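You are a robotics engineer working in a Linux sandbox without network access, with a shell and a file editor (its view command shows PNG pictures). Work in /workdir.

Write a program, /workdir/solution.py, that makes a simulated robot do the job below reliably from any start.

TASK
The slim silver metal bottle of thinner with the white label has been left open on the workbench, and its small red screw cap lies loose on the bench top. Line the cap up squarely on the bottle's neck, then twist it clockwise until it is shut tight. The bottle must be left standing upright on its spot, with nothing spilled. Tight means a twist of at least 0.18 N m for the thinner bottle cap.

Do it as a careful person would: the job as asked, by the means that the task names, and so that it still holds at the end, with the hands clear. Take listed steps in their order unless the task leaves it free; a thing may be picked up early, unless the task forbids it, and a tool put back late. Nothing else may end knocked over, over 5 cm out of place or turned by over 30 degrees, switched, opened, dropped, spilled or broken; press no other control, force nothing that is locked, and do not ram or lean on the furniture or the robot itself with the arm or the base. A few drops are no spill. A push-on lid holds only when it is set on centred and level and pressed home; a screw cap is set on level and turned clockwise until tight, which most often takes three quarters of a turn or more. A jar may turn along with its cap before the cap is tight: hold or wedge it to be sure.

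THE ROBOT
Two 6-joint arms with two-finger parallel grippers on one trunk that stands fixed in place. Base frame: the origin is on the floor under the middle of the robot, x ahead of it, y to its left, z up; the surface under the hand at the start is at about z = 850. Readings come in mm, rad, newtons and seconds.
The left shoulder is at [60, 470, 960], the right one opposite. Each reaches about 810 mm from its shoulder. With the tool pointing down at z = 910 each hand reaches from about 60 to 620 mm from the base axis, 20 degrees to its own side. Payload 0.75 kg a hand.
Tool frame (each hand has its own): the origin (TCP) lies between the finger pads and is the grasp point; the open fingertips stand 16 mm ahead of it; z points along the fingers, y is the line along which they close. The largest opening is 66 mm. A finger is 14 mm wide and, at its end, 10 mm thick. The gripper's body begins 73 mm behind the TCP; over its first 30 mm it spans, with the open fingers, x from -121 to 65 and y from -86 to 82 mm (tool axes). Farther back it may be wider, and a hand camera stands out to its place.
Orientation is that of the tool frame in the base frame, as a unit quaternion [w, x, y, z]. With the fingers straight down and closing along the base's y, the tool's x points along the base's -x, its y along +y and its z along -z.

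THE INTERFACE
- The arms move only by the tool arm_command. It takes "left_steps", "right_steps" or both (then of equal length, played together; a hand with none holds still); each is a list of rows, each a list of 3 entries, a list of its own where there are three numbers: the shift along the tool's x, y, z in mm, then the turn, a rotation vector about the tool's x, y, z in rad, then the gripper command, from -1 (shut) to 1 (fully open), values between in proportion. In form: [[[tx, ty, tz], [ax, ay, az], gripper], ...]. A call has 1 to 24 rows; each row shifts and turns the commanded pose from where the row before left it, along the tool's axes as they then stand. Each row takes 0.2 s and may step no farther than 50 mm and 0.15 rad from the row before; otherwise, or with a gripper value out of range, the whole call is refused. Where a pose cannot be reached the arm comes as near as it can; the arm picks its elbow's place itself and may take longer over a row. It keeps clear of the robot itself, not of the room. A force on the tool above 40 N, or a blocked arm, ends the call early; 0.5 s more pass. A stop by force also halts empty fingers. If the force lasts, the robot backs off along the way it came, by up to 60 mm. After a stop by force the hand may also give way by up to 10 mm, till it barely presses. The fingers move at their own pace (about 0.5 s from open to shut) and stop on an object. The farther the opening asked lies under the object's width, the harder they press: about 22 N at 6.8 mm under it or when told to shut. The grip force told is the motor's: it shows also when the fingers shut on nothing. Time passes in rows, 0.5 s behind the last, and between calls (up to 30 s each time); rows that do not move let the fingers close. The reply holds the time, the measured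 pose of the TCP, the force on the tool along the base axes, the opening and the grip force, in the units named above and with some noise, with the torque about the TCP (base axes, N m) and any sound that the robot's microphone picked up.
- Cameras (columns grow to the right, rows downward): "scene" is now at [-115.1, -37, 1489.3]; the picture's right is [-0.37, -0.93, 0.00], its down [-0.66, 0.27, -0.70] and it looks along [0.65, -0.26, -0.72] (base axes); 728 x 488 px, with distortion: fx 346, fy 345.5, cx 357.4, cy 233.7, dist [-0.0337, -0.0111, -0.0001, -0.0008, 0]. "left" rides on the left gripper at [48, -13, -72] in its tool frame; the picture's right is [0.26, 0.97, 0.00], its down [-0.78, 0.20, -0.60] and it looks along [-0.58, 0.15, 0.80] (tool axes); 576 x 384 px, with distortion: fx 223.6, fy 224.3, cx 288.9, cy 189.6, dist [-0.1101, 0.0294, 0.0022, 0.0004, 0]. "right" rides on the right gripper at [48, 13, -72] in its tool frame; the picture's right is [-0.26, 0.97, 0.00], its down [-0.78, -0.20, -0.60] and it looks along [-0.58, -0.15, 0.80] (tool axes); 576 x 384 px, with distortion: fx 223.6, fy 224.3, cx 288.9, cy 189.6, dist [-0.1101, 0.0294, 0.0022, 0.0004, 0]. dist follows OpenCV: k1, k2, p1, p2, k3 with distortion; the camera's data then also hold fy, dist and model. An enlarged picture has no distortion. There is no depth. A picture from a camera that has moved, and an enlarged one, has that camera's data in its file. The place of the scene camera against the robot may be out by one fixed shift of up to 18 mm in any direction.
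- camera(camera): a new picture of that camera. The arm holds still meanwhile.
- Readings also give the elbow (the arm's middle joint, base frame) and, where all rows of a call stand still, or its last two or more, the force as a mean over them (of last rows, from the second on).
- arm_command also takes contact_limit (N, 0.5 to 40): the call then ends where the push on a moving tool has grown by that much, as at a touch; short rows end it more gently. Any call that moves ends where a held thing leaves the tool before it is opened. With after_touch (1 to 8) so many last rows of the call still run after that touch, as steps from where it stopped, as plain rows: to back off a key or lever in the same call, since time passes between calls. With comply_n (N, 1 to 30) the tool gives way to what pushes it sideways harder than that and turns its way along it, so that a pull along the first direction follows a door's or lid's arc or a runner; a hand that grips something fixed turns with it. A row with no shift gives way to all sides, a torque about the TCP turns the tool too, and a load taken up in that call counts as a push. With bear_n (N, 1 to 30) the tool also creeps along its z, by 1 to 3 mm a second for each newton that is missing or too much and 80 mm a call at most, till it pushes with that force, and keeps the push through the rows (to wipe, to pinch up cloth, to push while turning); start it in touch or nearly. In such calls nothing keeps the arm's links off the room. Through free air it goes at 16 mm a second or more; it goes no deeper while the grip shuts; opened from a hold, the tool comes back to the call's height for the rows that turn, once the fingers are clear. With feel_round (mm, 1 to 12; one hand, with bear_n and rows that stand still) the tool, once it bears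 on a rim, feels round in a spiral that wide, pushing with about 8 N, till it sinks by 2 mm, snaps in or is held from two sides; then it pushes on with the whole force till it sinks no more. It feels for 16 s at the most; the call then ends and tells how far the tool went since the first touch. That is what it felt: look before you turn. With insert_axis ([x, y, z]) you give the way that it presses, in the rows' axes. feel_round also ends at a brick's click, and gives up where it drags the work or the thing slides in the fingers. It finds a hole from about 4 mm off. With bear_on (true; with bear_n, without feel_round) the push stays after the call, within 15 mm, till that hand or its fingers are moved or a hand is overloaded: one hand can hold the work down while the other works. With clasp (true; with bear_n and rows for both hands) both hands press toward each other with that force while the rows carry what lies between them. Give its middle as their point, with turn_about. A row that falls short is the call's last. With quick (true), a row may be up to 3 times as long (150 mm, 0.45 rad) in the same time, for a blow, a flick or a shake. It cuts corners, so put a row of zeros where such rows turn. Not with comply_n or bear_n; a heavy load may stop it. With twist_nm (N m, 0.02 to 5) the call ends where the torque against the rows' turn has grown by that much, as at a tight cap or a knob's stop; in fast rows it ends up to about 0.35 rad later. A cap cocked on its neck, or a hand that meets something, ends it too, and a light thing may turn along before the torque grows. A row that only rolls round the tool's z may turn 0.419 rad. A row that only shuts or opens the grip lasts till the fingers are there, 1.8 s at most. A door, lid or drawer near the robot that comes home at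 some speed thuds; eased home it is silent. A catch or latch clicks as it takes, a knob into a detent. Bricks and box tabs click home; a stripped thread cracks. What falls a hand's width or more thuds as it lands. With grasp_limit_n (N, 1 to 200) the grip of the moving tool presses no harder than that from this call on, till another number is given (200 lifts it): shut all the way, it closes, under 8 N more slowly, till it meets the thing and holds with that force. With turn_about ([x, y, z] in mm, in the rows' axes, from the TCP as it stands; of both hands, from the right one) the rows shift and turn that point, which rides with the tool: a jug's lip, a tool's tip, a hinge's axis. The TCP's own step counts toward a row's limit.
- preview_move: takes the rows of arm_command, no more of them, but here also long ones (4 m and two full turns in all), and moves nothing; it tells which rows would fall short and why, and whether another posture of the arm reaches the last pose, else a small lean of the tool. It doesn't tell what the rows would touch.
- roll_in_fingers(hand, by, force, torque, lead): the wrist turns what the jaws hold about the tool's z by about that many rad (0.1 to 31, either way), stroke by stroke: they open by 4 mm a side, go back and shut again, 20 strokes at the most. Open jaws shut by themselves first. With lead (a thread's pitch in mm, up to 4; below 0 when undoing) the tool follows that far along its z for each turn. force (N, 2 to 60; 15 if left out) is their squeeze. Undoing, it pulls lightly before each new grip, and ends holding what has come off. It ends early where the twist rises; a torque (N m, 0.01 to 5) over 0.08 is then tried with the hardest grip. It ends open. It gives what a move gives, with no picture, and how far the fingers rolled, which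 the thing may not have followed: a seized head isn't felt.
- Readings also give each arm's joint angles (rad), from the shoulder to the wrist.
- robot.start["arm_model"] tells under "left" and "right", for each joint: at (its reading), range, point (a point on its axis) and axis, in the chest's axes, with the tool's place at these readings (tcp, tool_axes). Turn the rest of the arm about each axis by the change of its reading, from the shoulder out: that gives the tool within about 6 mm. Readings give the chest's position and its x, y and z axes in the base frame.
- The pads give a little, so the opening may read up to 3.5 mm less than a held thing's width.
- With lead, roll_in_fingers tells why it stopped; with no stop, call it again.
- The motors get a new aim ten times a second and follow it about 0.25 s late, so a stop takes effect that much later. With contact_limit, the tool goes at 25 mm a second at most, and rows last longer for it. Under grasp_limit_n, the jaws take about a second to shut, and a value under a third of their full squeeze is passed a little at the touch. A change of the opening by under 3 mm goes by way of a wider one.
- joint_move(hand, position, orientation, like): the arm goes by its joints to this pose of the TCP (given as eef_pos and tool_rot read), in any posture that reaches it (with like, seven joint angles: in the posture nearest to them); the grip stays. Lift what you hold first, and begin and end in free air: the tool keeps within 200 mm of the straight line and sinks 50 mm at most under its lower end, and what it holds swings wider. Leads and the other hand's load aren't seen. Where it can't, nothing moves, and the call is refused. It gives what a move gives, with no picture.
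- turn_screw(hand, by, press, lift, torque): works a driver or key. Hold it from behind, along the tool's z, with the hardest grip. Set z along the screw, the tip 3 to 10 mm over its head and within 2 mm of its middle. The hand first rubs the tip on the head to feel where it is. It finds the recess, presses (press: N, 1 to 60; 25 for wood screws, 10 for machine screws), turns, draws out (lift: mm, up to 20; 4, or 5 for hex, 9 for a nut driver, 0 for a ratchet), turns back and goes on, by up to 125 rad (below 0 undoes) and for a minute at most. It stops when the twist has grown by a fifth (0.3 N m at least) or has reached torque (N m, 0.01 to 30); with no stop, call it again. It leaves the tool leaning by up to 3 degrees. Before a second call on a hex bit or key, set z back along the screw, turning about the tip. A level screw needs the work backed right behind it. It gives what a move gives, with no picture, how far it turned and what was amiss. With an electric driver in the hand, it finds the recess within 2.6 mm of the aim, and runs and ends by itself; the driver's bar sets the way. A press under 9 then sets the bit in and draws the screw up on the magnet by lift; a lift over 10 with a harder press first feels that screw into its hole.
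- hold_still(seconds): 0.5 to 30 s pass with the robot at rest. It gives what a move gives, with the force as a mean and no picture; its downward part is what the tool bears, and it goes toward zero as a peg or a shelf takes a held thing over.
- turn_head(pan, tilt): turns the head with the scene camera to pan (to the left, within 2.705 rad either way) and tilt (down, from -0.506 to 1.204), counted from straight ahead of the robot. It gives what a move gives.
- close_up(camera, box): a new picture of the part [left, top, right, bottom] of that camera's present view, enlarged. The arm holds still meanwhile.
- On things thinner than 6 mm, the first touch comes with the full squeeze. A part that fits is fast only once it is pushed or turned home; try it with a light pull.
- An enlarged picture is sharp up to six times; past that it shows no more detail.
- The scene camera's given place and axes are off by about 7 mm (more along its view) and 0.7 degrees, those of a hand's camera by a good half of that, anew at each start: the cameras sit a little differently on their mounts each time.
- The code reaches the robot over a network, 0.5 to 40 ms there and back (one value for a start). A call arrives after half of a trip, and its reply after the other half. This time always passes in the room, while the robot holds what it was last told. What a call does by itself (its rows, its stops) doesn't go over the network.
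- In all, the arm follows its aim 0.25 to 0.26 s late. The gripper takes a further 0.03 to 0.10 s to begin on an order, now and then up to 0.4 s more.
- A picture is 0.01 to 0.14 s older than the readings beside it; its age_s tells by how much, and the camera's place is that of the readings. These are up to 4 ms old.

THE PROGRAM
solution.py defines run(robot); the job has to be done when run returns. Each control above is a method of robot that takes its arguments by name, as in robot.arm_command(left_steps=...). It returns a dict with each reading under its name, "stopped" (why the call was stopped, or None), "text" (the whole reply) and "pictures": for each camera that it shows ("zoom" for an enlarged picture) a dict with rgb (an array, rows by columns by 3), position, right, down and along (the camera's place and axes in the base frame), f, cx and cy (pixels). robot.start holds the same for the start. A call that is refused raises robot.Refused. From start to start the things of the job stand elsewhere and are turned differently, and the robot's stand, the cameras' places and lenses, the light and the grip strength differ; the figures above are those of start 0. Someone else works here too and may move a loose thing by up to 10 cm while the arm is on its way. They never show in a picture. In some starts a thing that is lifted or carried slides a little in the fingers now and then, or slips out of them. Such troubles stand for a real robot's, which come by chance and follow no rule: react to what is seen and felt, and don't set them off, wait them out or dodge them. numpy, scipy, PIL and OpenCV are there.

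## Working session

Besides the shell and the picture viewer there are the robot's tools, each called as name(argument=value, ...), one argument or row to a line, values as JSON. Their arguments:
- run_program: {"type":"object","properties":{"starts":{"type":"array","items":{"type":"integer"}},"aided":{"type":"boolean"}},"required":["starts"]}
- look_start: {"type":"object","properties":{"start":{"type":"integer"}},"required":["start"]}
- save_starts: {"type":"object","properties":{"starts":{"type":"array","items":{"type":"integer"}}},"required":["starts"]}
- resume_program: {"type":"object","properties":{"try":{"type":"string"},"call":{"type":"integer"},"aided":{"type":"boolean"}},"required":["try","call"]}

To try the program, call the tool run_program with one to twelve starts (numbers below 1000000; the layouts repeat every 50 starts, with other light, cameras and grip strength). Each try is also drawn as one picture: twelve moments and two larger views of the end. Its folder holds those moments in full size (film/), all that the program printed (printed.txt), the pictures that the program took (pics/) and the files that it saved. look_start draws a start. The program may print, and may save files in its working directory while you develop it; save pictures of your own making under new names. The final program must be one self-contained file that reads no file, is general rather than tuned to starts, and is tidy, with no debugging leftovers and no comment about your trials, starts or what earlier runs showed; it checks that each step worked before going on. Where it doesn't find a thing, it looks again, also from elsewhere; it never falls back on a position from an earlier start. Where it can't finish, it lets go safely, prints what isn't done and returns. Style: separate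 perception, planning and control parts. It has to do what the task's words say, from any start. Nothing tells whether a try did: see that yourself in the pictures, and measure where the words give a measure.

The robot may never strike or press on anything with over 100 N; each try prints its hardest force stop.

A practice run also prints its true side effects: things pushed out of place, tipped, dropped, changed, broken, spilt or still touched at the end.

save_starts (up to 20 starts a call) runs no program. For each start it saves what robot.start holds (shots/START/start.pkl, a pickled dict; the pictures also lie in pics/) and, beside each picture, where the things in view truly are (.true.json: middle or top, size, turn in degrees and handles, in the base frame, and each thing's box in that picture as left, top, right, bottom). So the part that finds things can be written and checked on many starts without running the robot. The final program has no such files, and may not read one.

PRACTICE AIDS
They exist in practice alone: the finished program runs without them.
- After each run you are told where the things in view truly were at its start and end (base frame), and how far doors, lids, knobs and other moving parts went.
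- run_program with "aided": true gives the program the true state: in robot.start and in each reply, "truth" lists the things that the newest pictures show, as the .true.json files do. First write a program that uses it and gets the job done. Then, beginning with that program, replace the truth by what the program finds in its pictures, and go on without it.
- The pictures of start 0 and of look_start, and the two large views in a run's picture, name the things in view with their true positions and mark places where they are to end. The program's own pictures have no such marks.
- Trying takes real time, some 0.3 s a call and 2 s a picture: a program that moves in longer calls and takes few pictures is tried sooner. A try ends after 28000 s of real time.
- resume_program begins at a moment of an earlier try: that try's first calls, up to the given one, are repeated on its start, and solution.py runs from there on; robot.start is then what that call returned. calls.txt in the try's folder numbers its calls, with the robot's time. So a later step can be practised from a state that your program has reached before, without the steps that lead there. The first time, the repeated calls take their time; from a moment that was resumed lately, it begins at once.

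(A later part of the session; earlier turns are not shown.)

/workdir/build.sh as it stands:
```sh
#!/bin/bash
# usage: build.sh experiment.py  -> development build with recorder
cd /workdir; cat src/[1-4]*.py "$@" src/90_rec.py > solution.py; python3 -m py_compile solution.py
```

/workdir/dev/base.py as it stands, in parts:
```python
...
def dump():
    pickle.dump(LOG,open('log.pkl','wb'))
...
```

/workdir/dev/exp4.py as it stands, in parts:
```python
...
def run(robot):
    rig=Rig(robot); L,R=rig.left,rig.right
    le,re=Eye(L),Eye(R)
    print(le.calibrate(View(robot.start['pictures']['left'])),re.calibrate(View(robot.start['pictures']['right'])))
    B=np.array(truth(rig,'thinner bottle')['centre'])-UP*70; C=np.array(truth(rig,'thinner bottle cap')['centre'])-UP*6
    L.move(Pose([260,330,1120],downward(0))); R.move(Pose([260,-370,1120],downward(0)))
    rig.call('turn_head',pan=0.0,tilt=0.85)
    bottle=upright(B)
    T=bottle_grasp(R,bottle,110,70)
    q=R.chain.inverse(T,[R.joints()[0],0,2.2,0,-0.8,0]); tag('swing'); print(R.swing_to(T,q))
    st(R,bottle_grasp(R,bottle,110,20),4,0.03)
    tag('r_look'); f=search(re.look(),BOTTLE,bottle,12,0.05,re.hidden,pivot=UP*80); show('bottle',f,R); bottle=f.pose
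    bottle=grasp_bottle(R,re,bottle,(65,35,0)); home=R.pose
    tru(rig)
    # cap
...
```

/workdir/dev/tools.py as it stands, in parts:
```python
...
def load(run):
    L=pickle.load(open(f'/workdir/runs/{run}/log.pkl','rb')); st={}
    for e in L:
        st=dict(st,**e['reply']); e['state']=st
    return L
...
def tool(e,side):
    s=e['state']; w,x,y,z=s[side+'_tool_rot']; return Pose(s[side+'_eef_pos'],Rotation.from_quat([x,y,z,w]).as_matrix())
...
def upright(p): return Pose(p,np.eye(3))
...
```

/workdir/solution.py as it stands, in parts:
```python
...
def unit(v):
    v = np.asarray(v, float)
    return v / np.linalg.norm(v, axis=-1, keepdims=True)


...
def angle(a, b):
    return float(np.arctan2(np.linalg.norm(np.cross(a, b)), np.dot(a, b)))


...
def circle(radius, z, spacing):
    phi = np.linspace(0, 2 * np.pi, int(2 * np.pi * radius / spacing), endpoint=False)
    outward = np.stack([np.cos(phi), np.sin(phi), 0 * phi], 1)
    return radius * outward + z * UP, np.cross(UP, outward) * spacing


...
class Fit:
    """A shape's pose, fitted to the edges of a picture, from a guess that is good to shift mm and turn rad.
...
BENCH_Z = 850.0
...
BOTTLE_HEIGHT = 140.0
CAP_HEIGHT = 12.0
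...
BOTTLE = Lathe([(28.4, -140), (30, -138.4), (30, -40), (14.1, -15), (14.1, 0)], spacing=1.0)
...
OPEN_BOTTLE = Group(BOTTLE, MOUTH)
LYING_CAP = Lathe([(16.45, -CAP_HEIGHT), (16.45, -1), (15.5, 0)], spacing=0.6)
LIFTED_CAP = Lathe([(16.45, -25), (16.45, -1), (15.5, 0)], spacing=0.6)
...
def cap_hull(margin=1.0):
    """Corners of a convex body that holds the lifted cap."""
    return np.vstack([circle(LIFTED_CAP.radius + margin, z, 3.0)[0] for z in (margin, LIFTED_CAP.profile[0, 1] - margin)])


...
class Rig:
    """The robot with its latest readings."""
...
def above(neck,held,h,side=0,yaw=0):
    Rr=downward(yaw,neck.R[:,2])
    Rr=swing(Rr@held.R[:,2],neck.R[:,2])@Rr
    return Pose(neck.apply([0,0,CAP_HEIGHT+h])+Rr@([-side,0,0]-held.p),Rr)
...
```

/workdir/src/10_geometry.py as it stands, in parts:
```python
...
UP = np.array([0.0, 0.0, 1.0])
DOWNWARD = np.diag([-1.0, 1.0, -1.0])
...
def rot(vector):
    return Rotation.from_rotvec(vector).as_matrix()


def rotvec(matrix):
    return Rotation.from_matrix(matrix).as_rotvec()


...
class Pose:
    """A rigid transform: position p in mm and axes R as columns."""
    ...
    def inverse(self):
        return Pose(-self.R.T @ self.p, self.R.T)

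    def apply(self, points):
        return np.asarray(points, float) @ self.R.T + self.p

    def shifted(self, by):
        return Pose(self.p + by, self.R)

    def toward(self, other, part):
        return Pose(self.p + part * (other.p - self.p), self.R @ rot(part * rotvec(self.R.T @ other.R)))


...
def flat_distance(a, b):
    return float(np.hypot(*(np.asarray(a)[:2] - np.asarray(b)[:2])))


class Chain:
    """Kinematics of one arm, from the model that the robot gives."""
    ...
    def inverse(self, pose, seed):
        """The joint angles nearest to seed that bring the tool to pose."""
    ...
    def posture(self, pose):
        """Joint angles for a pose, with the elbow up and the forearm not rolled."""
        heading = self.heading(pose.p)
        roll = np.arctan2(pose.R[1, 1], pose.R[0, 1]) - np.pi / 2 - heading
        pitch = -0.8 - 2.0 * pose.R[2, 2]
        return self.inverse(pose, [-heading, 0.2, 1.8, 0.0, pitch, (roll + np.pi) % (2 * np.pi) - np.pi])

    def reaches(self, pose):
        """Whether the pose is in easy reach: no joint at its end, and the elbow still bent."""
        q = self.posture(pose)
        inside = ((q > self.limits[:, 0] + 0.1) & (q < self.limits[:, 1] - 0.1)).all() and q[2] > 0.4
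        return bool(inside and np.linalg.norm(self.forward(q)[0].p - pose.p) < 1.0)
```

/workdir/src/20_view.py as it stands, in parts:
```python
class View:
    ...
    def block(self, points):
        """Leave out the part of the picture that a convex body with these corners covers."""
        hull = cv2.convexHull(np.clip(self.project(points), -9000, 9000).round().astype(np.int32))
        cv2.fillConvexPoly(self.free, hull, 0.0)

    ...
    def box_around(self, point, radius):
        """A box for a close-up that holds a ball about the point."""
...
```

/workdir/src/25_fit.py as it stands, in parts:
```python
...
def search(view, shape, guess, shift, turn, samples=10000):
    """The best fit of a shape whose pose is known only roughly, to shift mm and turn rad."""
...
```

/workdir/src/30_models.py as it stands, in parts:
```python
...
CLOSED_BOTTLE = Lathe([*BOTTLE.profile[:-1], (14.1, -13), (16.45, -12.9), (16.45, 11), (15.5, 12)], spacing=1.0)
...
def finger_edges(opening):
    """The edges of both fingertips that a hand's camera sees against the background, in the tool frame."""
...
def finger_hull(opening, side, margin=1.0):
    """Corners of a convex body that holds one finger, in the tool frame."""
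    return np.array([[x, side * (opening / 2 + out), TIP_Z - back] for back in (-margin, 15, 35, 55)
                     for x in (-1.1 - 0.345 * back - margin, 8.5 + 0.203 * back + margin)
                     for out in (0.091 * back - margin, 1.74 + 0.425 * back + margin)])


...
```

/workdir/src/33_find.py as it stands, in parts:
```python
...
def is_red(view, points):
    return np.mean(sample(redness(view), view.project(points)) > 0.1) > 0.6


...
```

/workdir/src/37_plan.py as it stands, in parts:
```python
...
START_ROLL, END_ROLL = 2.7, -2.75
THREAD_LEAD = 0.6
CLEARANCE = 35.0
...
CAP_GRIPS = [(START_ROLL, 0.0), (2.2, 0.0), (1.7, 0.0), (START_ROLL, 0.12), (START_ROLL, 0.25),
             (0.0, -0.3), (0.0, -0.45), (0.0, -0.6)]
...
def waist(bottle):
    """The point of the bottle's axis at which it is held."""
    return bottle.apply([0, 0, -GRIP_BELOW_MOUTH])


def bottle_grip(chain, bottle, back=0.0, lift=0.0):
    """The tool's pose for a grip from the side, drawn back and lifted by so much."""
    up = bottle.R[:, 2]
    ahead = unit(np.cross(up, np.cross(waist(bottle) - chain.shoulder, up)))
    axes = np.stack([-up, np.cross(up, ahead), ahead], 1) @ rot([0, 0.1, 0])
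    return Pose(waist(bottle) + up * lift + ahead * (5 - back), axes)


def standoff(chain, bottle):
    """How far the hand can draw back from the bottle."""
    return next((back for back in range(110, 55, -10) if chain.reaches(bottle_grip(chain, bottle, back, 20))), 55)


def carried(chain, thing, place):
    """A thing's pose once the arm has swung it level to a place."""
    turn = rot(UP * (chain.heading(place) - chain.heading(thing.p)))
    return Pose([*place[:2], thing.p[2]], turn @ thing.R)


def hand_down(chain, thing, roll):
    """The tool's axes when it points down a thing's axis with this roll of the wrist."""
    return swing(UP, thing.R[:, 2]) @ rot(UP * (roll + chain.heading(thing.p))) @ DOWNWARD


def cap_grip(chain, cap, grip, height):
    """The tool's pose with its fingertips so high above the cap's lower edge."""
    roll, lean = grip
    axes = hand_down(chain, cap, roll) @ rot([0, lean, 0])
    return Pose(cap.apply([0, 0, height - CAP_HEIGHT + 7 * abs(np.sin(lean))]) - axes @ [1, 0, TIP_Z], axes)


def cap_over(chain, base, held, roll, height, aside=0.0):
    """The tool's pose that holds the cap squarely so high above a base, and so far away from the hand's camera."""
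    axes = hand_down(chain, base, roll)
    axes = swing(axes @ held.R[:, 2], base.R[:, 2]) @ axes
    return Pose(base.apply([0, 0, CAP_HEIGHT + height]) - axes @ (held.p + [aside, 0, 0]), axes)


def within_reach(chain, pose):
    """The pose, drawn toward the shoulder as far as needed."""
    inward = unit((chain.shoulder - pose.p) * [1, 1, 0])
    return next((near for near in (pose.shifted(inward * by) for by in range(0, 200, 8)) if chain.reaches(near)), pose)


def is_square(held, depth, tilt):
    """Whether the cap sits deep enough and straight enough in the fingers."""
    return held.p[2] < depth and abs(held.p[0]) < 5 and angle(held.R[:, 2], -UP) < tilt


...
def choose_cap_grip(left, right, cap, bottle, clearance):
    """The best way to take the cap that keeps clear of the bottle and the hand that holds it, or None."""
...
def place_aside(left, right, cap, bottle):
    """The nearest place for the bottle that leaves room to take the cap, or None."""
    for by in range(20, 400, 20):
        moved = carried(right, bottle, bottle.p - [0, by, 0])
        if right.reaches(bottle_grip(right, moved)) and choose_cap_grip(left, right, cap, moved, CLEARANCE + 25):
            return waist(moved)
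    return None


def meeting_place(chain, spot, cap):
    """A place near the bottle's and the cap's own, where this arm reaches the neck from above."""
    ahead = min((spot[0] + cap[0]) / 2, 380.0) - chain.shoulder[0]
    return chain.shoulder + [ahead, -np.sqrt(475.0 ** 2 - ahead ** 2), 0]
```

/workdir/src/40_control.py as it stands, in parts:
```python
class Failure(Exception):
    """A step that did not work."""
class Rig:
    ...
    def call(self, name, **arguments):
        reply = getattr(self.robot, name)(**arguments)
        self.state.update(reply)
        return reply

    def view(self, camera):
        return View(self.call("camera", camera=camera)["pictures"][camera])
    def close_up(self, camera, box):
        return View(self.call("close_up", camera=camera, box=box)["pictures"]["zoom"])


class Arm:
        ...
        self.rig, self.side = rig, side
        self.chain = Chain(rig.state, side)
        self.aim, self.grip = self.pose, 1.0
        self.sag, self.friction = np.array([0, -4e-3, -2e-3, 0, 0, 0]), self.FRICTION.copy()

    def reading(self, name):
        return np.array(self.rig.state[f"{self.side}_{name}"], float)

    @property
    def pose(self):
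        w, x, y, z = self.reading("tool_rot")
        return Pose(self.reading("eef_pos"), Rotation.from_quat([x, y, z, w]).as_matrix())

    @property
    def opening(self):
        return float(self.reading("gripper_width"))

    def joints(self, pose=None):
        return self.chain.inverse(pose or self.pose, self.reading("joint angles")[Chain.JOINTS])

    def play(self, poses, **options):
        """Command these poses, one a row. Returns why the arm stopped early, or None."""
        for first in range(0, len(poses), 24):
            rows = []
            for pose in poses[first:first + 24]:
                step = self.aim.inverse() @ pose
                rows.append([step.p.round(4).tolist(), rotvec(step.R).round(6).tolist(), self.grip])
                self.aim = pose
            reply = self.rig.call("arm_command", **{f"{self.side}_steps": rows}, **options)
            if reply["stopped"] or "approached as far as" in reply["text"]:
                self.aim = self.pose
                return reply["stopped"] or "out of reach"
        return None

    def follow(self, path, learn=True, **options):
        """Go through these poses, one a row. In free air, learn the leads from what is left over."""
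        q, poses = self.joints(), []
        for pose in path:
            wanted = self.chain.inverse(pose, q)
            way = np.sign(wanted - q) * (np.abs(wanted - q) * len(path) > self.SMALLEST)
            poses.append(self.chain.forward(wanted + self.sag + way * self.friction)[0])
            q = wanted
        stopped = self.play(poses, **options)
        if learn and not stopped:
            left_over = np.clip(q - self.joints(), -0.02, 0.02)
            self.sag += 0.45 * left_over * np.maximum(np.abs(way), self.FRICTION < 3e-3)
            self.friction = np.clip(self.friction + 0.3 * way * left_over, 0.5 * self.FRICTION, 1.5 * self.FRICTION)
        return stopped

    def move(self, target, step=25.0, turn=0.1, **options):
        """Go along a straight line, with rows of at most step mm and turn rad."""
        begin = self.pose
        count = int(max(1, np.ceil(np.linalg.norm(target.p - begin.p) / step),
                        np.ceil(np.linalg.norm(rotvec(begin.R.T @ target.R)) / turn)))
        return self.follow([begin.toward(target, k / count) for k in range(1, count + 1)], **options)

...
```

```bash
cd /workdir; cat > /tmp/a.py <<'E'
exec(open('/workdir/dev/tools.py').read())
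start=pickle.load(open('shots/0/start.pkl','rb'))
R=Chain(start,'right'); L=Chain(start,'left')
for p in ([301,-36],[300,-82],[333,52],[350,-50]):
  for lift in (0,60,120,150):
    T=bottle_grip(R,upright([*p,990]),110,lift); print(p,lift,R.posture(T),R.reaches(T))
print(R.points,R.axes,R.at,R.tool.p)
E
python3 /tmp/a.py
```

```text
[301, -36] 0 [ 1.06  0.23  2.69 -0.   -1.25 -0.  ] True
[301, -36] 60 [ 1.06 -0.07  2.67 -0.   -0.93 -0.  ] True
[301, -36] 120 [ 1.06 -0.3   2.6  -0.   -0.62 -0.  ] True
[301, -36] 150 [ 1.06 -0.39  2.54 -3.14  0.48  3.14] False
[300, -82] 0 [ 1.02  0.19  2.83 -0.   -1.34 -0.  ] True
[300, -82] 60 [ 1.02 -0.19  2.81 -0.   -0.95 -0.  ] True
[300, -82] 120 [ 1.02 -0.46  2.72 -0.   -0.58 -0.  ] True
[300, -82] 150 [ 1.02 -0.55  2.65 -3.14  0.43  3.14] False
[333, 52] 0 [ 1.09  0.36  2.36 -0.   -1.05 -0.  ] True
[333, 52] 60 [ 1.09  0.16  2.34 -0.   -0.83 -0.  ] True
[333, 52] 120 [ 1.09 -0.01  2.29 -0.   -0.61 -0.  ] True
[333, 52] 150 [ 1.09 -0.08  2.24 -3.14  0.49  3.14] False
[350, -50] 0 [ 0.97  0.25  2.64 -0.   -1.22 -0.  ] True
[350, -50] 60 [ 0.97 -0.03  2.62 -0.   -0.92 -0.  ] True
[350, -50] 120 [ 0.97 -0.25  2.55 -0.   -0.63 -0.  ] True
[350, -50] 150 [ 0.97 -0.34  2.5  -0.   -0.49 -0.  ] True
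[[  60.  -469.9  912.1]
 [  60.  -469.9  960.1]
 [ 120.1 -366.7 1241.7]
 [ 216.2 -201.7 1301.1]
 [ 264.3 -119.2 1330.8]
 [ 263.7 -120.3 1226. ]] [[ 0.    0.    1.  ]
 [-0.86  0.5   0.  ]
 [-0.86  0.5   0.  ]
 [ 0.48  0.83  0.3 ]
 [-0.86  0.5  -0.  ]
 [-0.   -0.01 -1.  ]] [ 1.04  0.21  1.06 -0.    1.88  1.04] [ 263.3 -121.4 1131. ]
```

```bash
cd /workdir; python3 - <<'E'
p='/workdir/src/10_geometry.py'; s=open(p).read()
old=s[s.index("        pitch = -0.8 - 2.0"):s.index("    def reaches(")]
s=s.replace(old,'''        wrist = [0.0, -0.8 - 2.0 * pose.R[2, 2], (roll + np.pi) % (2 * np.pi) - np.pi]
        return self.inverse(pose, [*self.inverse(pose, [-heading, 0.2, 1.8, *wrist])[:3], *wrist])

''')
open(p,'w').write(s)
p='/workdir/src/40_control.py'; s=open(p).read()
s=s.replace('''    def joints(self, pose=None):
        return self.chain.inverse(pose or self.pose, self.reading("joint angles")[Chain.JOINTS])
''','''    @property
    def roll(self):
        return float(self.reading("joint angles")[-1])

    def joints(self):
        return self.chain.inverse(self.pose, self.reading("joint angles")[Chain.JOINTS])

    def holds(self, width):
        """Whether the fingers are shut on a thing that wide."""
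        return self.grip < 0 and width - 5 < self.opening < width + 3
''')
s=s.replace('''        """Command these poses, one a row. Returns why the arm stopped early, or None."""''','''        """Command these poses, one a row."""''')
s=s.replace('''                self.aim = self.pose
                return reply["stopped"] or "out of reach"
        return None
''','''                self.aim = self.pose
                raise Failure(f"the {self.side} arm fell short: {reply['stopped'] or 'out of reach'}")
''')
s=s.replace('''        stopped = self.play(poses, **options)
        if learn and not stopped:''','''        self.play(poses)
        if learn:''')
s=s.replace('''1.5 * self.FRICTION)
        return stopped
''','''1.5 * self.FRICTION)
''')
s=s.replace("def play(self, poses, **options):","def play(self, poses):").replace(''': rows}, **options)''',''': rows})''').replace("def follow(self, path, learn=True, **options):","def follow(self, path, learn=True):")
i=s.index("    def move(self")
s=s[:i]+'''    def move(self, target, step=25.0, learn=True):
        """Go along a straight line, with rows of at most step mm."""
        begin = self.pose
        count = int(max(1, np.ceil(np.linalg.norm(target.p - begin.p) / step),
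                        np.ceil(np.linalg.norm(rotvec(begin.R.T @ target.R)) / 0.1)))
        self.follow([begin.toward(target, k / count) for k in range(1, count + 1)], learn)

    def is_at(self, target, within):
        """Whether the readings lie within the given bounds, along the target's axes."""
        miss = target.inverse() @ self.pose
        return bool((np.abs(miss.p) <= within).all() and np.linalg.norm(rotvec(miss.R)) <= 0.012 * np.max(within))

    def settle(self, target, within, step=15.0):
        """Go to the target and correct till the readings are within the given bounds."""
        for _ in range(12):
            if self.is_at(target, within):
                return
            self.move(target, step)
        if not self.is_at(target, 3 * np.asarray(within)):
            raise Failure(f"the {self.side} arm does not settle")

    def lower(self, target):
        """Go down to the target, and past it if need be, till what the hand holds rests on something."""
        for depth in range(-4, 30, 4):
            before, goal = self.pose.p[2], target.shifted(-UP * depth)
            self.move(goal, step=4.0, learn=False)
            if self.pose.p[2] - goal.p[2] > 5 and before - self.pose.p[2] < 1.5:
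                break
        self.relax()

    def roll_to(self, roll):
        """Turn the last joint alone."""
        begin, by = self.pose, roll - self.roll
        turns = np.linspace(0, by, int(abs(by) / 0.11) + 2)[1:]
        self.follow([Pose(begin.p, begin.R @ rot(-UP * turn)) for turn in turns])

    def relax(self):
        """Take the lead out of the joints, so that they rest where they are."""
        self.follow([self.pose], learn=False)

    def swing_to(self, target):
        """A long move by the joints, in free air."""
        x, y, z, w = Rotation.from_matrix(target.R).as_quat()
        reply = self.rig.call("joint_move", hand=self.side, position=target.p.tolist(), orientation=[w, x, y, z],
                              like=np.insert(self.chain.posture(target), 2, 0.0).tolist())
        self.aim = self.pose if reply["stopped"] else target
        if reply["stopped"]:
            raise Failure(f"the {self.side} arm fell short: {reply['stopped']}")

    def open(self):
        self.grip = 1.0
        self.play([self.aim] * 2)

    def shut(self):
        self.relax()
        self.grip = -1.0
        self.play([self.aim] * 2)


class Eye:
    """A hand's camera, whose place on the hand is measured against the open fingertips."""

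    def __init__(self, arm):
        self.arm, self.whole = arm, None
        self.correction, self.support = upright(np.zeros(3)), 0.0

    def calibrate(self):
        view, tool = self.arm.rig.view(self.arm.side), self.arm.pose
        fit = search(view, finger_edges(self.arm.opening), tool, 3.5, 0.005)
        if fit.support > self.support:
            self.correction, self.support = view.pose.inverse() @ tool @ fit.pose.inverse() @ view.pose, fit.support

    def look(self):
        self.whole = self._corrected(self.arm.rig.view(self.arm.side))
        return self.whole

    def look_closely(self, point, radius):
        box = self.look().box_around(point, radius)
        return self._corrected(self.arm.rig.close_up(self.arm.side, box))

    def _corrected(self, view):
        view.pose = view.pose @ self.correction
        for side in (-1, 1):
            view.block(self.arm.pose.apply(finger_hull(self.arm.opening, side)))
        return view
'''
s=s.replace('''        reply = getattr(self.robot, name)(**arguments)
''','''        try:
            reply = getattr(self.robot, name)(**arguments)
        except self.robot.Refused as refusal:
            raise Failure(f"{name} was refused: {refusal}") from refusal
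''')
s=s.replace('''            reply = self.rig.call("arm_command",''','''            reply = self.rig.call("arm_command",''')
s=s.replace('''            rows = []
            for pose in poses[first:first + 24]:
                step = self.aim.inverse() @ pose
                rows.append([step.p.round(4).tolist(), rotvec(step.R).round(6).tolist(), self.grip])
                self.aim = pose
            reply = self.rig.call("arm_command", **{f"{self.side}_steps": rows})
''','''            batch = poses[first:first + 24]
            steps = [before.inverse() @ pose for before, pose in zip([self.aim] + batch, batch)]
            rows = [[step.p.round(4).tolist(), rotvec(step.R).round(6).tolist(), self.grip] for step in steps]
            reply = self.rig.call("arm_command", **{f"{self.side}_steps": rows})
            self.aim = batch[-1]
''')
open(p,'w').write(s)
E
python3 /tmp/a.py | head -16; python3 - <<'E'
exec(open('/workdir/dev/tools.py').read())
start=pickle.load(open('shots/0/start.pkl','rb'))
L=Chain(start,'left')
P=cap_grip(L,upright([350,70,862]),(1.0,0),20); print(L.posture(P), L.posture(Pose(P.p,P.R@rot(-UP*0.5))))
Lg=load('011_start3'); print(set(e['reply']['stopped'] for e in Lg if 'stopped' in e['reply'])); print(Lg[1]['reply']['text'])
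E
sed -n 1,80p src/40_control.py
```

```text
[301, -36] 0 [ 1.06  0.23  2.69 -0.   -1.25 -0.  ] True
[301, -36] 60 [ 1.06 -0.07  2.67 -0.   -0.93 -0.  ] True
[301, -36] 120 [ 1.06 -0.3   2.6  -0.   -0.62 -0.  ] True
[301, -36] 150 [ 1.06 -0.39  2.54 -0.   -0.48 -0.  ] True
[300, -82] 0 [ 1.02  0.19  2.83 -0.   -1.34 -0.  ] True
[300, -82] 60 [ 1.02 -0.19  2.81 -0.   -0.95 -0.  ] True
[300, -82] 120 [ 1.02 -0.46  2.72 -0.   -0.58 -0.  ] True
[300, -82] 150 [ 1.02 -0.55  2.65 -0.   -0.43 -0.  ] True
[333, 52] 0 [ 1.09  0.36  2.36 -0.   -1.05 -0.  ] True
[333, 52] 60 [ 1.09  0.16  2.34 -0.   -0.83 -0.  ] True
[333, 52] 120 [ 1.09 -0.01  2.29 -0.   -0.61 -0.  ] True
[333, 52] 150 [ 1.09 -0.08  2.24 -0.   -0.49 -0.  ] True
[350, -50] 0 [ 0.97  0.25  2.64 -0.   -1.22 -0.  ] True
[350, -50] 60 [ 0.97 -0.03  2.62 -0.   -0.92 -0.  ] True
[350, -50] 120 [ 0.97 -0.25  2.55 -0.   -0.63 -0.  ] True
[350, -50] 150 [ 0.97 -0.34  2.5  -0.   -0.49 -0.  ] True
[0.94 0.56 1.33 0.   1.24 1.  ] [0.94 0.56 1.33 0.   1.24 1.5 ]
{None, 'stopped in row 1 (left hand): the force on the tool passed its limit at 40 N (the readings are from after the stop); the commanded pose is now the measured one'}
t: 5.3
left_eef_pos: [259.5, 331.2, 1123.6]
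left_tool_rot: [0.003, -0.001, 1.0, -0.01]
left_ft_force: [8.7, -6.7, 7.1]
left_wrist_torque: [-0.15, -0.36, 0.09]
left_gripper_width: 65.7
left_grip_force: 0.1
left_joint angles: [0.599, -0.374, 0.0, 1.735, 0.012, 1.765, 0.602]
left_elbow: [18.2, 499.3, 1261.4]
right_eef_pos: [293.7, -198.3, 1123.2]
right_tool_rot: [-0.003, 0.0, 1.0, -0.004]
right_ft_force: [0.3, 0.1, 1.3]
right_wrist_torque: [-0.01, 0.13, 0.03]
right_gripper_width: 66.0
right_grip_force: 0.1
right_joint angles: [0.86, 0.026, 0.0, 1.328, 0.0, 1.796, 0.859]
right_elbow: [101.9, -417.8, 1255.0]
left joints allow a turn about the tool's z of: [3.491, -2.443]
chest position: [0.0, 0.2, 960.0]
chest axes: [[1.0, 0.0, 0.0], [0.0, 1.0, 0.0], [0.0, 0.0, 1.0]]
head pan, tilt: [-0.34, 1.077]


class Failure(Exception):
    """A step that did not work."""


class Rig:
    """The robot with its latest readings."""

    def __init__(self, robot):
        self.robot, self.state = robot, dict(robot.start)
        self.left, self.right = Arm(self, "left"), Arm(self, "right")

    def call(self, name, **arguments):
        try:
            reply = getattr(self.robot, name)(**arguments)
        except self.robot.Refused as refusal:
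            raise Failure(f"{name} was refused: {refusal}") from refusal
        self.state.update(reply)
        return reply

    def view(self, camera):
        return View(self.call("camera", camera=camera)["pictures"][camera])

    def close_up(self, camera, box):
        return View(self.call("close_up", camera=camera, box=box)["pictures"]["zoom"])


class Arm:
    """One arm. Its joints sag and stick, so every command leads the wanted angles."""

    FRICTION = np.array([1.5, 15.0, 6.0, 1.0, 2.0, 2.0]) * 1e-3
    SMALLEST = np.array([1.0, 2.5, 2.0, 2.0, 2.0, 3.0]) * 1e-3

    def __init__(self, rig, side):
        self.rig, self.side = rig, side
        self.chain = Chain(rig.state, side)
        self.aim, self.grip = self.pose, 1.0
        self.sag, self.friction = np.array([0, -4e-3, -2e-3, 0, 0, 0]), self.FRICTION.copy()

    def reading(self, name):
        return np.array(self.rig.state[f"{self.side}_{name}"], float)

    @property
    def pose(self):
        w, x, y, z = self.reading("tool_rot")
        return Pose(self.reading("eef_pos"), Rotation.from_quat([x, y, z, w]).as_matrix())

    @property
    def opening(self):
        return float(self.reading("gripper_width"))

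    @property
    def roll(self):
        return float(self.reading("joint angles")[-1])

    def joints(self):
        return self.chain.inverse(self.pose, self.reading("joint angles")[Chain.JOINTS])

    def holds(self, width):
        """Whether the fingers are shut on a thing that wide."""
        return self.grip < 0 and width - 5 < self.opening < width + 3

    def play(self, poses):
        """Command these poses, one a row."""
        for first in range(0, len(poses), 24):
            batch = poses[first:first + 24]
            steps = [before.inverse() @ pose for before, pose in zip([self.aim] + batch, batch)]
            rows = [[step.p.round(4).tolist(), rotvec(step.R).round(6).tolist(), self.grip] for step in steps]
            reply = self.rig.call("arm_command", **{f"{self.side}_steps": rows})
            self.aim = batch[-1]
            if reply["stopped"] or "approached as far as" in reply["text"]:
                self.aim = self.pose
                raise Failure(f"the {self.side} arm fell short: {reply['stopped'] or 'out of reach'}")

    def follow(self, path, learn=True):
        """Go through these poses, one a row. In free air, learn the leads from what is left over."""
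        q, poses = self.joints(), []
        for pose in path:
            wanted = self.chain.inverse(pose, q)
```

```bash
cd /workdir; sed -i 's/            return waist(moved)/            return moved.p/' src/37_plan.py
cat > src/45_hands.py <<'E'


class BottleHand:
    """The hand that holds the bottle from the side. Its poses are as this arm's readings have them."""

    LIFT = 18.0

    def __init__(self, arm):
        self.arm, self.chain, self.eye = arm, arm.chain, Eye(arm)
        self.shape, self.bottle, self.held, self.spot = BOTTLE, None, None, None

    def holds(self):
        return self.arm.holds(2 * BOTTLE.radius)

    def behind(self):
        """How far the hand still is behind its grip on the bottle."""
        return -(bottle_grip(self.chain, self.bottle).inverse() @ self.arm.pose).p[2]

    def see(self, guess, shift=4.0, turn=0.02):
        bottle = track(self.eye.look(), self.shape, guess, shift, turn)
        if bottle is None:
            raise Failure("the bottle is not where it was expected")
        self.bottle = bottle

    def sees_cap_on_neck(self):
        return is_red(self.eye.look(), self.bottle.apply(circle(8.0, 0.0, 2.0)[0]))

    def hover(self, bottle):
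        self.arm.swing_to(bottle_grip(self.chain, bottle, standoff(self.chain, bottle), 120))
        self.bottle = bottle

    def take(self):
        self.arm.settle(bottle_grip(self.chain, self.bottle, standoff(self.chain, self.bottle), 55), 4.0)
        self.see(self.bottle, 14.0, 0.04)
        self.arm.settle(bottle_grip(self.chain, self.bottle, standoff(self.chain, self.bottle), 15), 3.0)
        self.see(self.bottle, 6.0, 0.03)
        self.close_in()

    def close_in(self):
        """Slide the open fingers round the bottle, looking on the way, and shut them."""
        for back in [back for back in (70, 40, 22) if back < self.behind()] + [0]:
            self.arm.settle(bottle_grip(self.chain, self.bottle, back), (2.5, 0.8, 3.0), step=12.0)
            self.see(self.bottle)
        standing = self.bottle
        self.arm.shut()
        if not self.holds():
            raise Failure("the fingers did not close on the bottle")
        self.see(standing)
        self.held = self.arm.pose.inverse() @ self.bottle
        self.spot = standing.p if self.spot is None else self.spot

    def carry(self, place, within):
        """Stand the bottle at a place and hold it there."""
        for _ in range(6):
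            if flat_distance(self.bottle.p, place) <= within:
                return
            standing = self.bottle
            try:
                self.travel(standing, place)
            except Failure as failure:
                print(f"Setting the bottle down: {failure}.")
            self.set_down(standing)
            self.close_in()
        raise Failure("the bottle could not be carried")

    def travel(self, standing, place):
        """Carry the bottle just over the bench, and watch that it stays put in the fingers."""
        foot = [0, 0, -BOTTLE_HEIGHT]
        for point in np.linspace(standing.p, [*place[:2], standing.p[2]], int(flat_distance(standing.p, place) / 70) + 2):
            target = carried(self.chain, standing, point).shifted(UP * self.LIFT) @ self.held.inverse()
            self.arm.settle(target, 3.0, step=10.0)
            self.see(self.arm.pose @ self.held, 5.0, 0.04)
            if np.linalg.norm(self.bottle.apply(foot) - (self.arm.pose @ self.held).apply(foot)) > 9:
                self.held = self.arm.pose.inverse() @ self.bottle
                raise Failure("it has slid in the fingers")
        self.arm.settle(target, (3.0, 1.5, 1.5))

    def set_down(self, standing):
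        bottle = carried(self.chain, standing, (self.arm.pose @ self.held).p)
        if self.holds():
            self.arm.lower(bottle @ self.held.inverse())
        self.arm.open()
        self.see(bottle, 8.0, 0.02)

    def withdraw(self):
        """Open the fingers, draw them back and rise."""
        self.arm.open()
        if self.bottle is not None:
            back = unit(self.arm.pose.R[:, 2] * [-1, -1, 0]) * (standoff(self.chain, self.bottle) - self.behind())
            if back @ self.arm.pose.R[:, 2] < 0:
                self.arm.move(self.arm.pose.shifted(back + 15 * UP), step=8.0)
            self.arm.move(self.arm.pose.shifted(UP * (waist(self.bottle)[2] + 120 - self.arm.pose.p[2])))


class CapHand:
    """The hand that holds the cap from above. Its poses are as this arm's readings have them."""

    SAFE_Z = BENCH_Z + 200.0
    TIGHT = 0.26

    def __init__(self, arm):
        self.arm, self.chain, self.eye = arm, arm.chain, Eye(arm)
        self.held, self.bench, self.neck, self.at_neck = None, None, None, False

    def holds(self):
        return self.arm.holds(2 * LYING_CAP.radius)

    def rise(self):
        pose = self.arm.pose
        if pose.p[2] < self.SAFE_Z:
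            self.arm.move(pose.shifted(20 * UP), step=10.0)
            self.arm.move(within_reach(self.chain, pose.shifted(UP * (self.SAFE_Z + 5 - pose.p[2]))))

    def go(self, target, roll):
        """A move over the top of the things on the bench."""
        self.rise()
        self.arm.roll_to(roll)
        self.arm.settle(target, 5.0, step=30.0)

    def park(self, place):
        self.at_neck = False
        self.arm.open()
        self.go(Pose(place, hand_down(self.chain, upright(place), 0.0)), 0.0)

    def spot_cap(self, guess, roll, shape):
        """Look down at where the cap should be."""
        self.go(within_reach(self.chain, cap_grip(self.chain, guess, (roll, 0.25 * -np.cos(roll)),
                                                  max(self.SAFE_Z - guess.p[2], 60))), roll)
        cap = find_cap(self.eye.look(), shape, guess.p[2] - CAP_HEIGHT)
        if cap is None or flat_distance(cap.p, guess.p) > 50:
            raise Failure("the cap is not where it was expected")
        return cap

    def pick(self, cap, grip, shape):
        """Come down over the cap, looking on the way, and shut the fingers on it. Returns where it lay."""
        for height, within, shift in ((45, 3.0, 8.0), (20, 1.5, 3.0), (7, (0.8, 0.8, 1.5), 2.0)):
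            self.arm.settle(within_reach(self.chain, cap_grip(self.chain, cap, grip, height)), within)
            cap = track(self.eye.look_closely(cap.p, 25 + 2 * shift), shape, cap, shift, 0.04, least=0.6)
            if cap is None:
                raise Failure("the cap is not where it was expected")
        self.arm.settle(cap_grip(self.chain, cap, grip, 1.0), (0.8, 0.8, 1.3), step=4.0)
        self.held = self.arm.pose.inverse() @ cap
        self.arm.shut()
        if not self.holds():
            raise Failure("the fingers did not close on the cap")
        return cap

    def pick_up(self, cap, grip):
        self.bench = self.pick(cap, grip, LYING_CAP) @ upright(-CAP_HEIGHT * UP)
        self.arm.move(within_reach(self.chain, self.arm.pose.shifted(30 * UP)), step=8.0)
        self.see_held()

    def see_held(self, view=None):
        guess = self.arm.pose @ self.held
        view = view or self.eye.look_closely(guess.apply([0, 0, -8]), 35)
        cap = track(view, LIFTED_CAP, guess, 3.0, 0.04, least=0.6) if self.holds() else None
        if cap is None:
            raise Failure("the cap has slipped from the fingers")
        self.held = self.arm.pose.inverse() @ cap
        return cap

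    def wait_at(self, place):
        """Hold the cap just over the bench at a place, and take it anew there if it sits badly in the fingers."""
        for depth, tilt in ((9.0, 0.08), (10.0, 0.1), (12.0, 0.14)):
            bench = carried(self.chain, self.bench, place)
            target = cap_over(self.chain, bench, self.held, START_ROLL, 30)
            if self.arm.pose.p[2] > target.p[2] + 50:
                self.go(target.shifted(UP * (self.SAFE_Z - target.p[2])), START_ROLL)
            self.arm.settle(target, 5.0, step=20.0)
            self.see_held()
            if is_square(self.held, depth, tilt):
                return
            self.put_down(place)
            self.pick_up(self.arm.pose @ self.held, CAP_GRIPS[0])
        raise Failure("the cap does not sit squarely in the fingers")

    def put_down(self, place):
        self.arm.lower(cap_over(self.chain, carried(self.chain, self.bench, place), self.held, START_ROLL, 0))
        self.arm.open()

    def expected_neck(self, place):
        return carried(self.chain, self.bench, place).shifted(UP * BOTTLE_HEIGHT)

    def seat(self, place):
        """Find the neck from beside it, line the cap up and set it on."""
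        neck = self.expected_neck(place)
        self.go(cap_over(self.chain, neck, self.held, START_ROLL, 50, 25), START_ROLL)
        for height, within, shift, turn in ((50, 5.0, 14.0, 0.04), (28, 2.0, 4.0, 0.02), (15, 1.5, 2.0, 0.02)):
            self.arm.settle(cap_over(self.chain, neck, self.held, START_ROLL, height, 25), within)
            view = self.eye.look_closely((self.arm.pose.p + neck.p) / 2 - 20 * UP, 45 + 2 * shift)
            view.block(self.see_held(view).apply(cap_hull()))
            neck = track(view, OPEN_BOTTLE, neck, shift, turn)
            if neck is None:
                raise Failure("the neck is not where it was expected")
        self.arm.settle(cap_over(self.chain, neck, self.held, START_ROLL, 11), (0.8, 0.8, 2.0), step=8.0)
        self.see_held()
        self.arm.settle(cap_over(self.chain, neck, self.held, START_ROLL, 9), (0.6, 0.6, 2.0))
        self.neck, self.at_neck = neck, True
        for height in (4, 0):
            self.arm.move(cap_over(self.chain, neck, self.held, START_ROLL, height), step=3.0, learn=False)

    def take_on_neck(self, place):
        """Take a new hold of the cap that already sits on the neck."""
        guess = self.expected_neck(place).shifted(UP * CAP_HEIGHT)
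        self.at_neck = True
        cap = self.pick(self.spot_cap(guess, START_ROLL, LIFTED_CAP), CAP_GRIPS[0], LIFTED_CAP)
        self.neck = cap @ upright(-(CAP_HEIGHT + 1) * UP)

    def screwed(self, roll):
        """The tool's pose on the thread at this roll of the wrist."""
        return cap_over(self.chain, self.neck, self.held, roll, THREAD_LEAD * (roll - START_ROLL))

    def twist(self):
        """Turn clockwise till the cap is tight or the wrist is at its end. Returns whether it is tight."""
        roll, torques, twists = START_ROLL, [], [0.0]
        while roll > END_ROLL:
            step = 0.04 if twists[-1] > 0.07 else 0.2
            self.arm.follow([self.screwed(roll - step / 2), self.screwed(roll - step)], learn=False)
            roll -= step
            if not self.holds():
                raise Failure("the cap has slipped from the fingers")
            torques.append(-self.arm.reading("wrist_torque") @ self.arm.pose.R[:, 2])
            twists.append(torques[-1] - np.clip(np.median(torques), 0.03, 0.12))
            if min(twists[-2:]) >= self.TIGHT or twists[-1] >= 1.6 * self.TIGHT:
                return True
        return False

    def sits_level(self):
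        cap = self.neck.inverse() @ self.see_held()
        return angle(cap.R[:, 2], UP) < 0.12 and cap.p[2] < CAP_HEIGHT + 5

    def lift_off(self):
        """Turn back and take the cap off the neck again."""
        rolls = np.linspace(self.arm.roll, START_ROLL, int((START_ROLL - self.arm.roll) / 0.11) + 2)[1:]
        self.arm.follow([self.screwed(roll) for roll in rolls], learn=False)
        self.arm.move(cap_over(self.chain, self.neck, self.held, START_ROLL, 20), step=3.0, learn=False)
        self.at_neck = False
E
cat > src/50_job.py <<'E'


class Job:
    """The steps of the job. Each one starts from what it finds, so it can be tried again."""

    LEFT_PARK = np.array([260.0, 330.0, 1120.0])
    RIGHT_PARK = np.array([260.0, -370.0, 1120.0])
    LOOKOUTS = np.array([[290.0, 230.0, 1100.0], [200.0, 130.0, 1120.0], [430.0, 250.0, 1100.0]])
    HEAD_ANGLES = [(0.0, 0.85), (-0.25, 0.95), (0.25, 0.75)]
    BENCH_MIDDLE = np.array([400.0, -20.0, BENCH_Z + 40])

    def __init__(self, robot):
        self.rig = Rig(robot)
        self.holder, self.capper = BottleHand(self.rig.right), CapHand(self.rig.left)
        self.scene_shift, self.first_seen, self.meeting = np.zeros(3), None, None
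        self.failures, self.strokes, self.tight = 0, 0, False

    def do(self):
        for step in (self.prepare, self.close_bottle, self.return_bottle, self.check_result):
            self.persist(step)

    def persist(self, step):
        for self.failures in range(8):
            try:
                if self.failures:
                    self.recover()
                return step()
            except Failure as failure:
                reason = failure
                print(f"Trying again: {failure}.")
        raise reason

    def prepare(self):
        self.rig.left.move(Pose(self.LEFT_PARK, DOWNWARD))
        self.rig.right.move(Pose(self.RIGHT_PARK, DOWNWARD))
        for eye in (self.holder.eye, self.capper.eye):
            for roll in (eye.arm.roll, 1.6, -0.5):
                if eye.support < 0.85:
                    eye.arm.roll_to(roll)
                    eye.calibrate()

    def views(self, near):
        """Ever new views of the bench: by the head, then by the left hand if it is free."""
        for pan, tilt in self.HEAD_ANGLES:
            self.rig.call("turn_head", pan=pan, tilt=tilt)
            whole = self.rig.view("scene")
            yield self.rig.close_up("scene", whole.box_around(near, 230))
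            yield whole
        for place in () if self.capper.holds() else self.LOOKOUTS:
            self.capper.park(place)
            yield self.capper.eye.look()

    def survey(self, name, find):
        for view in self.views(self.BENCH_MIDDLE):
            found = find(view)
            if found is not None:
                return upright(found.p)
        raise Failure(f"the {name} is nowhere to be seen")

    def survey_bottle(self):
        return self.survey("bottle", lambda view: find_bottle(view, CLOSED_BOTTLE if self.tight else OPEN_BOTTLE))

    def hold_bottle(self):
        if self.holder.holds():
            return
        bottle = self.survey_bottle()
        self.holder.hover(bottle)
        if flat_distance(self.survey_bottle().p, bottle.p) > 15:
            raise Failure("the bottle has been moved")
        self.holder.take()
        self.scene_shift = (self.holder.bottle.p - bottle.p) * [1, 1, 0]
        self.first_seen = self.first_seen or bottle

    def fetch_cap(self):
        left, right = self.capper.chain, self.holder.chain
        cap = self.survey("cap", find_cap).shifted(self.scene_shift)
        if self.meeting is None:
            self.meeting = meeting_place(left, self.holder.spot, cap.p)
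        if not choose_cap_grip(left, right, cap, self.holder.bottle, CLEARANCE):
            aside = place_aside(left, right, cap, self.holder.bottle)
            if aside is None:
                raise Failure("the cap is out of reach")
            self.holder.carry(aside, 15.0)
        grip = choose_cap_grip(left, right, cap, self.holder.bottle, CLEARANCE)
        cap = self.capper.spot_cap(cap, grip[0] if grip else START_ROLL, LYING_CAP)
        grip = choose_cap_grip(left, right, cap, self.holder.bottle, CLEARANCE - 25)
        if not grip:
            raise Failure("there is no room to take the cap")
        self.capper.arm.roll_to(grip[0])
        self.capper.pick_up(cap, grip)

    def set_cap_on(self):
        if not self.capper.holds():
            self.fetch_cap()
        self.capper.wait_at(self.meeting + [0, 190, 0])
        self.holder.carry(self.meeting, 15.0)
        self.capper.wait_at(self.meeting + [0, 190, 0])
        self.capper.seat(self.holder.bottle.p)
        self.strokes = 0

    def close_bottle(self):
        self.hold_bottle()
        if self.meeting is not None and self.holder.sees_cap_on_neck():
            self.capper.take_on_neck(self.holder.bottle.p)
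        else:
            self.set_cap_on()
        tight = self.capper.twist()
        self.strokes += 1
        if not self.capper.sits_level() or (not tight and self.strokes >= 2):
            self.capper.lift_off()
            raise Failure("the cap did not take the thread")
        if not tight:
            raise Failure("the cap is not tight yet")
        self.tight, self.holder.shape = True, CLOSED_BOTTLE

    def return_bottle(self):
        self.capper.arm.relax()
        self.capper.park(self.LEFT_PARK)
        self.hold_bottle()
        self.holder.see(self.holder.arm.pose @ self.holder.held)
        self.holder.carry(self.holder.spot, 5.0)
        self.holder.withdraw()

    def check_result(self):
        if flat_distance(self.survey_bottle().p, self.first_seen.p) > 20:
            self.return_bottle()
            raise Failure("the bottle was not on its spot")

    def recover(self):
        """Bring the hands to where a step can start anew."""
        if self.capper.at_neck or not self.capper.holds():
            self.capper.arm.relax()
            self.capper.park(self.LEFT_PARK)
        if not self.holder.holds():
            self.holder.withdraw()

    def let_go(self):
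        """Put down whatever is held and draw the hands clear, as far as that can be done."""
        def free_left():
            if self.capper.holds() and not self.capper.at_neck:
                self.capper.wait_at(self.meeting + [0, 190, 0])
                self.capper.put_down(self.meeting + [0, 190, 0])

        def free_right():
            if self.holder.holds():
                self.holder.carry(self.holder.spot, 5.0)

        for action in (free_left, lambda: self.capper.park(self.LEFT_PARK), free_right, self.holder.withdraw):
            try:
                action()
            except Failure as failure:
                print(f"While letting go: {failure}.")


def run(robot):
    job = Job(robot)
    try:
        job.do()
        print("Done: the cap is tight and the bottle stands on its spot.")
    except Failure as failure:
        job.let_go()
        print(f"Not done: {'the bottle is not back on its spot' if job.tight else 'the cap is not tight'} ({failure}).")
E
cat > src/90_rec.py <<'E'


import pickle, traceback, sys, time, functools
np.set_printoptions(precision=1, suppress=True, linewidth=200)
LOG = []
STACK = []
TRUTH = {}
FITS = []
def now(): 
    return next((e['reply']['t'] for e in LOG[::-1] if 't' in e['reply']), 0)
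def notes(s): return ' | '.join(l for l in s['text'].split('\n') if l and not l.startswith(('t:','left_','right_','chest','head','left joints','right joints')))
class Recorder:
    def __init__(self, robot):
        self._r = robot; self.start = robot.start; self.Refused = robot.Refused
        LOG.append(dict(tag='start', name='start', args={}, reply=robot.start))
    def __getattr__(self, name):
        f = getattr(self._r, name)
        def g(**kw):
            r = dict(f(**kw))
            keep = dict(r)
            if keep.get('pictures'):
                keep['pictures'] = {k: dict(v, rgb=cv2.imencode('.png', np.asarray(v['rgb']))[1]) for k, v in keep['pictures'].items()}
            LOG.append(dict(tag='/'.join(STACK), name=name, args=kw, reply=keep))
            if name in ('arm_command', 'joint_move') and notes(r): print('     [%d] note:' % (len(LOG) - 1), notes(r)[:260])
            for t in r.pop('truth', None) or []:
                old = TRUTH.get(t['name'])
                if old is None or np.abs(np.subtract(old['centre'], t['centre'])).max() > 2.5 or abs(old['tilt'] - t['tilt']) > 2:
                    if old is not None or 'thinner' in t['name']: print('     [%d] truth %s %s tilt %s yaw %s' % (len(LOG) - 1, t['name'], t['centre'], t['tilt'], t['yaw']))
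                    TRUTH[t['name']] = t
            return r
        return g
def traced(cls, name, loud):
    f = getattr(cls, name)
    @functools.wraps(f)
    def g(self, *a, **k):
        STACK.append(name); n = len(LOG)
        if loud: print('[%d t=%.0f] %s' % (n, now(), '/'.join(STACK)))
        try: return f(self, *a, **k)
        finally:
            STACK.pop()
            if name == 'settle' and len(LOG) - n > 6: print('     settle', self.side, len(LOG) - n, 'calls, miss', (a[0].inverse() @ self.pose).p, 'within', a[1])
            if name == 'lower': print('     lower', len(LOG) - n, 'calls, rests', (self.pose.p - a[0].p))
            if name == 'shut': print('     shut', self.side, self.opening, self.reading('grip_force'))
            if name == 'calibrate': print('     calibrate', self.arm.side, '%.2f' % self.support, self.correction.p, 1000 * rotvec(self.correction.R))
            if name == 'see_held' and self.held: print('     held', self.held.p, np.degrees(self.held.R[:2, 2]))
            if name == 'twist':
                es = [e['reply'] for e in LOG[n:]]
                print('     twist', ' '.join('%.2f:%.2f/%.2f' % (START_ROLL - r['left_joint angles'][-1], r['left_wrist_torque'][2], -r['right_wrist_torque'][2]) for r in es))
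for cls, loud, quiet in ((Job, 'hold_bottle fetch_cap close_bottle return_bottle check_result recover let_go', 'prepare survey'),
                         (BottleHand, 'take carry set_down withdraw', 'hover travel close_in see'),
                         (CapHand, 'spot_cap pick wait_at put_down seat take_on_neck twist lift_off park', 'see_held sits_level go'),
                         (Arm, '', 'settle lower shut open'), (Eye, '', 'calibrate')):
    for n in loud.split(): traced(cls, n, True)
    for n in quiet.split(): traced(cls, n, False)
NAMES = {id(v): k for k, v in list(globals().items()) if isinstance(v, (Lathe, Group))}
_track, _find_cap, _find_bottle = track, find_cap, find_bottle
def support_of(view, shape, pose): return Fit(view, shape, pose, 1, 1, ())
def track(view, shape, guess, shift, turn, least=0.5):
    p = _track(view, shape, guess, shift, turn, -1); f = support_of(view, shape, p)
    print('     [%d] %s sup %.2f len %d p %s tilt %s d %s' % (len(LOG) - 1, NAMES[id(shape)], f.support, f.length, p.p, np.degrees(p.R[:2, 2]), p.p - guess.p))
    LOG[-1].setdefault('fits', []).append(dict(shape=NAMES[id(shape)], cam=(view.pose.p, view.pose.R), free=cv2.imencode('.png', view.free.astype(np.uint8))[1], guess=(guess.p, guess.R), shift=shift, turn=turn, pose=(p.p, p.R), support=f.support))
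    return p if f.support >= least else None
def found(f, default):
    def g(view, *a):
        p = f(view, *a); shape = a[0] if a else default
        print('     [%d] find %s' % (len(LOG) - 1, NAMES[id(shape)]), p and '%s sup %.2f' % (p.p, support_of(view, shape, p).support))
        if p: LOG[-1].setdefault('fits', []).append(dict(shape=NAMES[id(shape)], cam=(view.pose.p, view.pose.R), free=cv2.imencode('.png', view.free.astype(np.uint8))[1], pose=(p.p, p.R), support=support_of(view, shape, p).support))
        return p
    return g
find_cap, find_bottle = found(_find_cap, LYING_CAP), found(_find_bottle, None)
_run = run
def run(robot):
    t0 = time.time()
    try:
        start = dict(robot.start); start.pop('truth', None)
        rec = Recorder(robot); rec.start = start
        _run(rec)
    finally:
        print('calls', len(LOG), 'sim %.0f real %.0f cpu %.0f' % (now(), time.time() - t0, time.process_time()))
        pickle.dump(LOG, open('log.pkl', 'wb'))
E
./build.sh src/50_job.py && python3 -m pyflakes solution.py 2>/dev/null | head; wc -l solution.py; df -h /workdir | tail -1
```

```text
1202 solution.py
/dev/vda        252G  1.9G   80G   3% /
```

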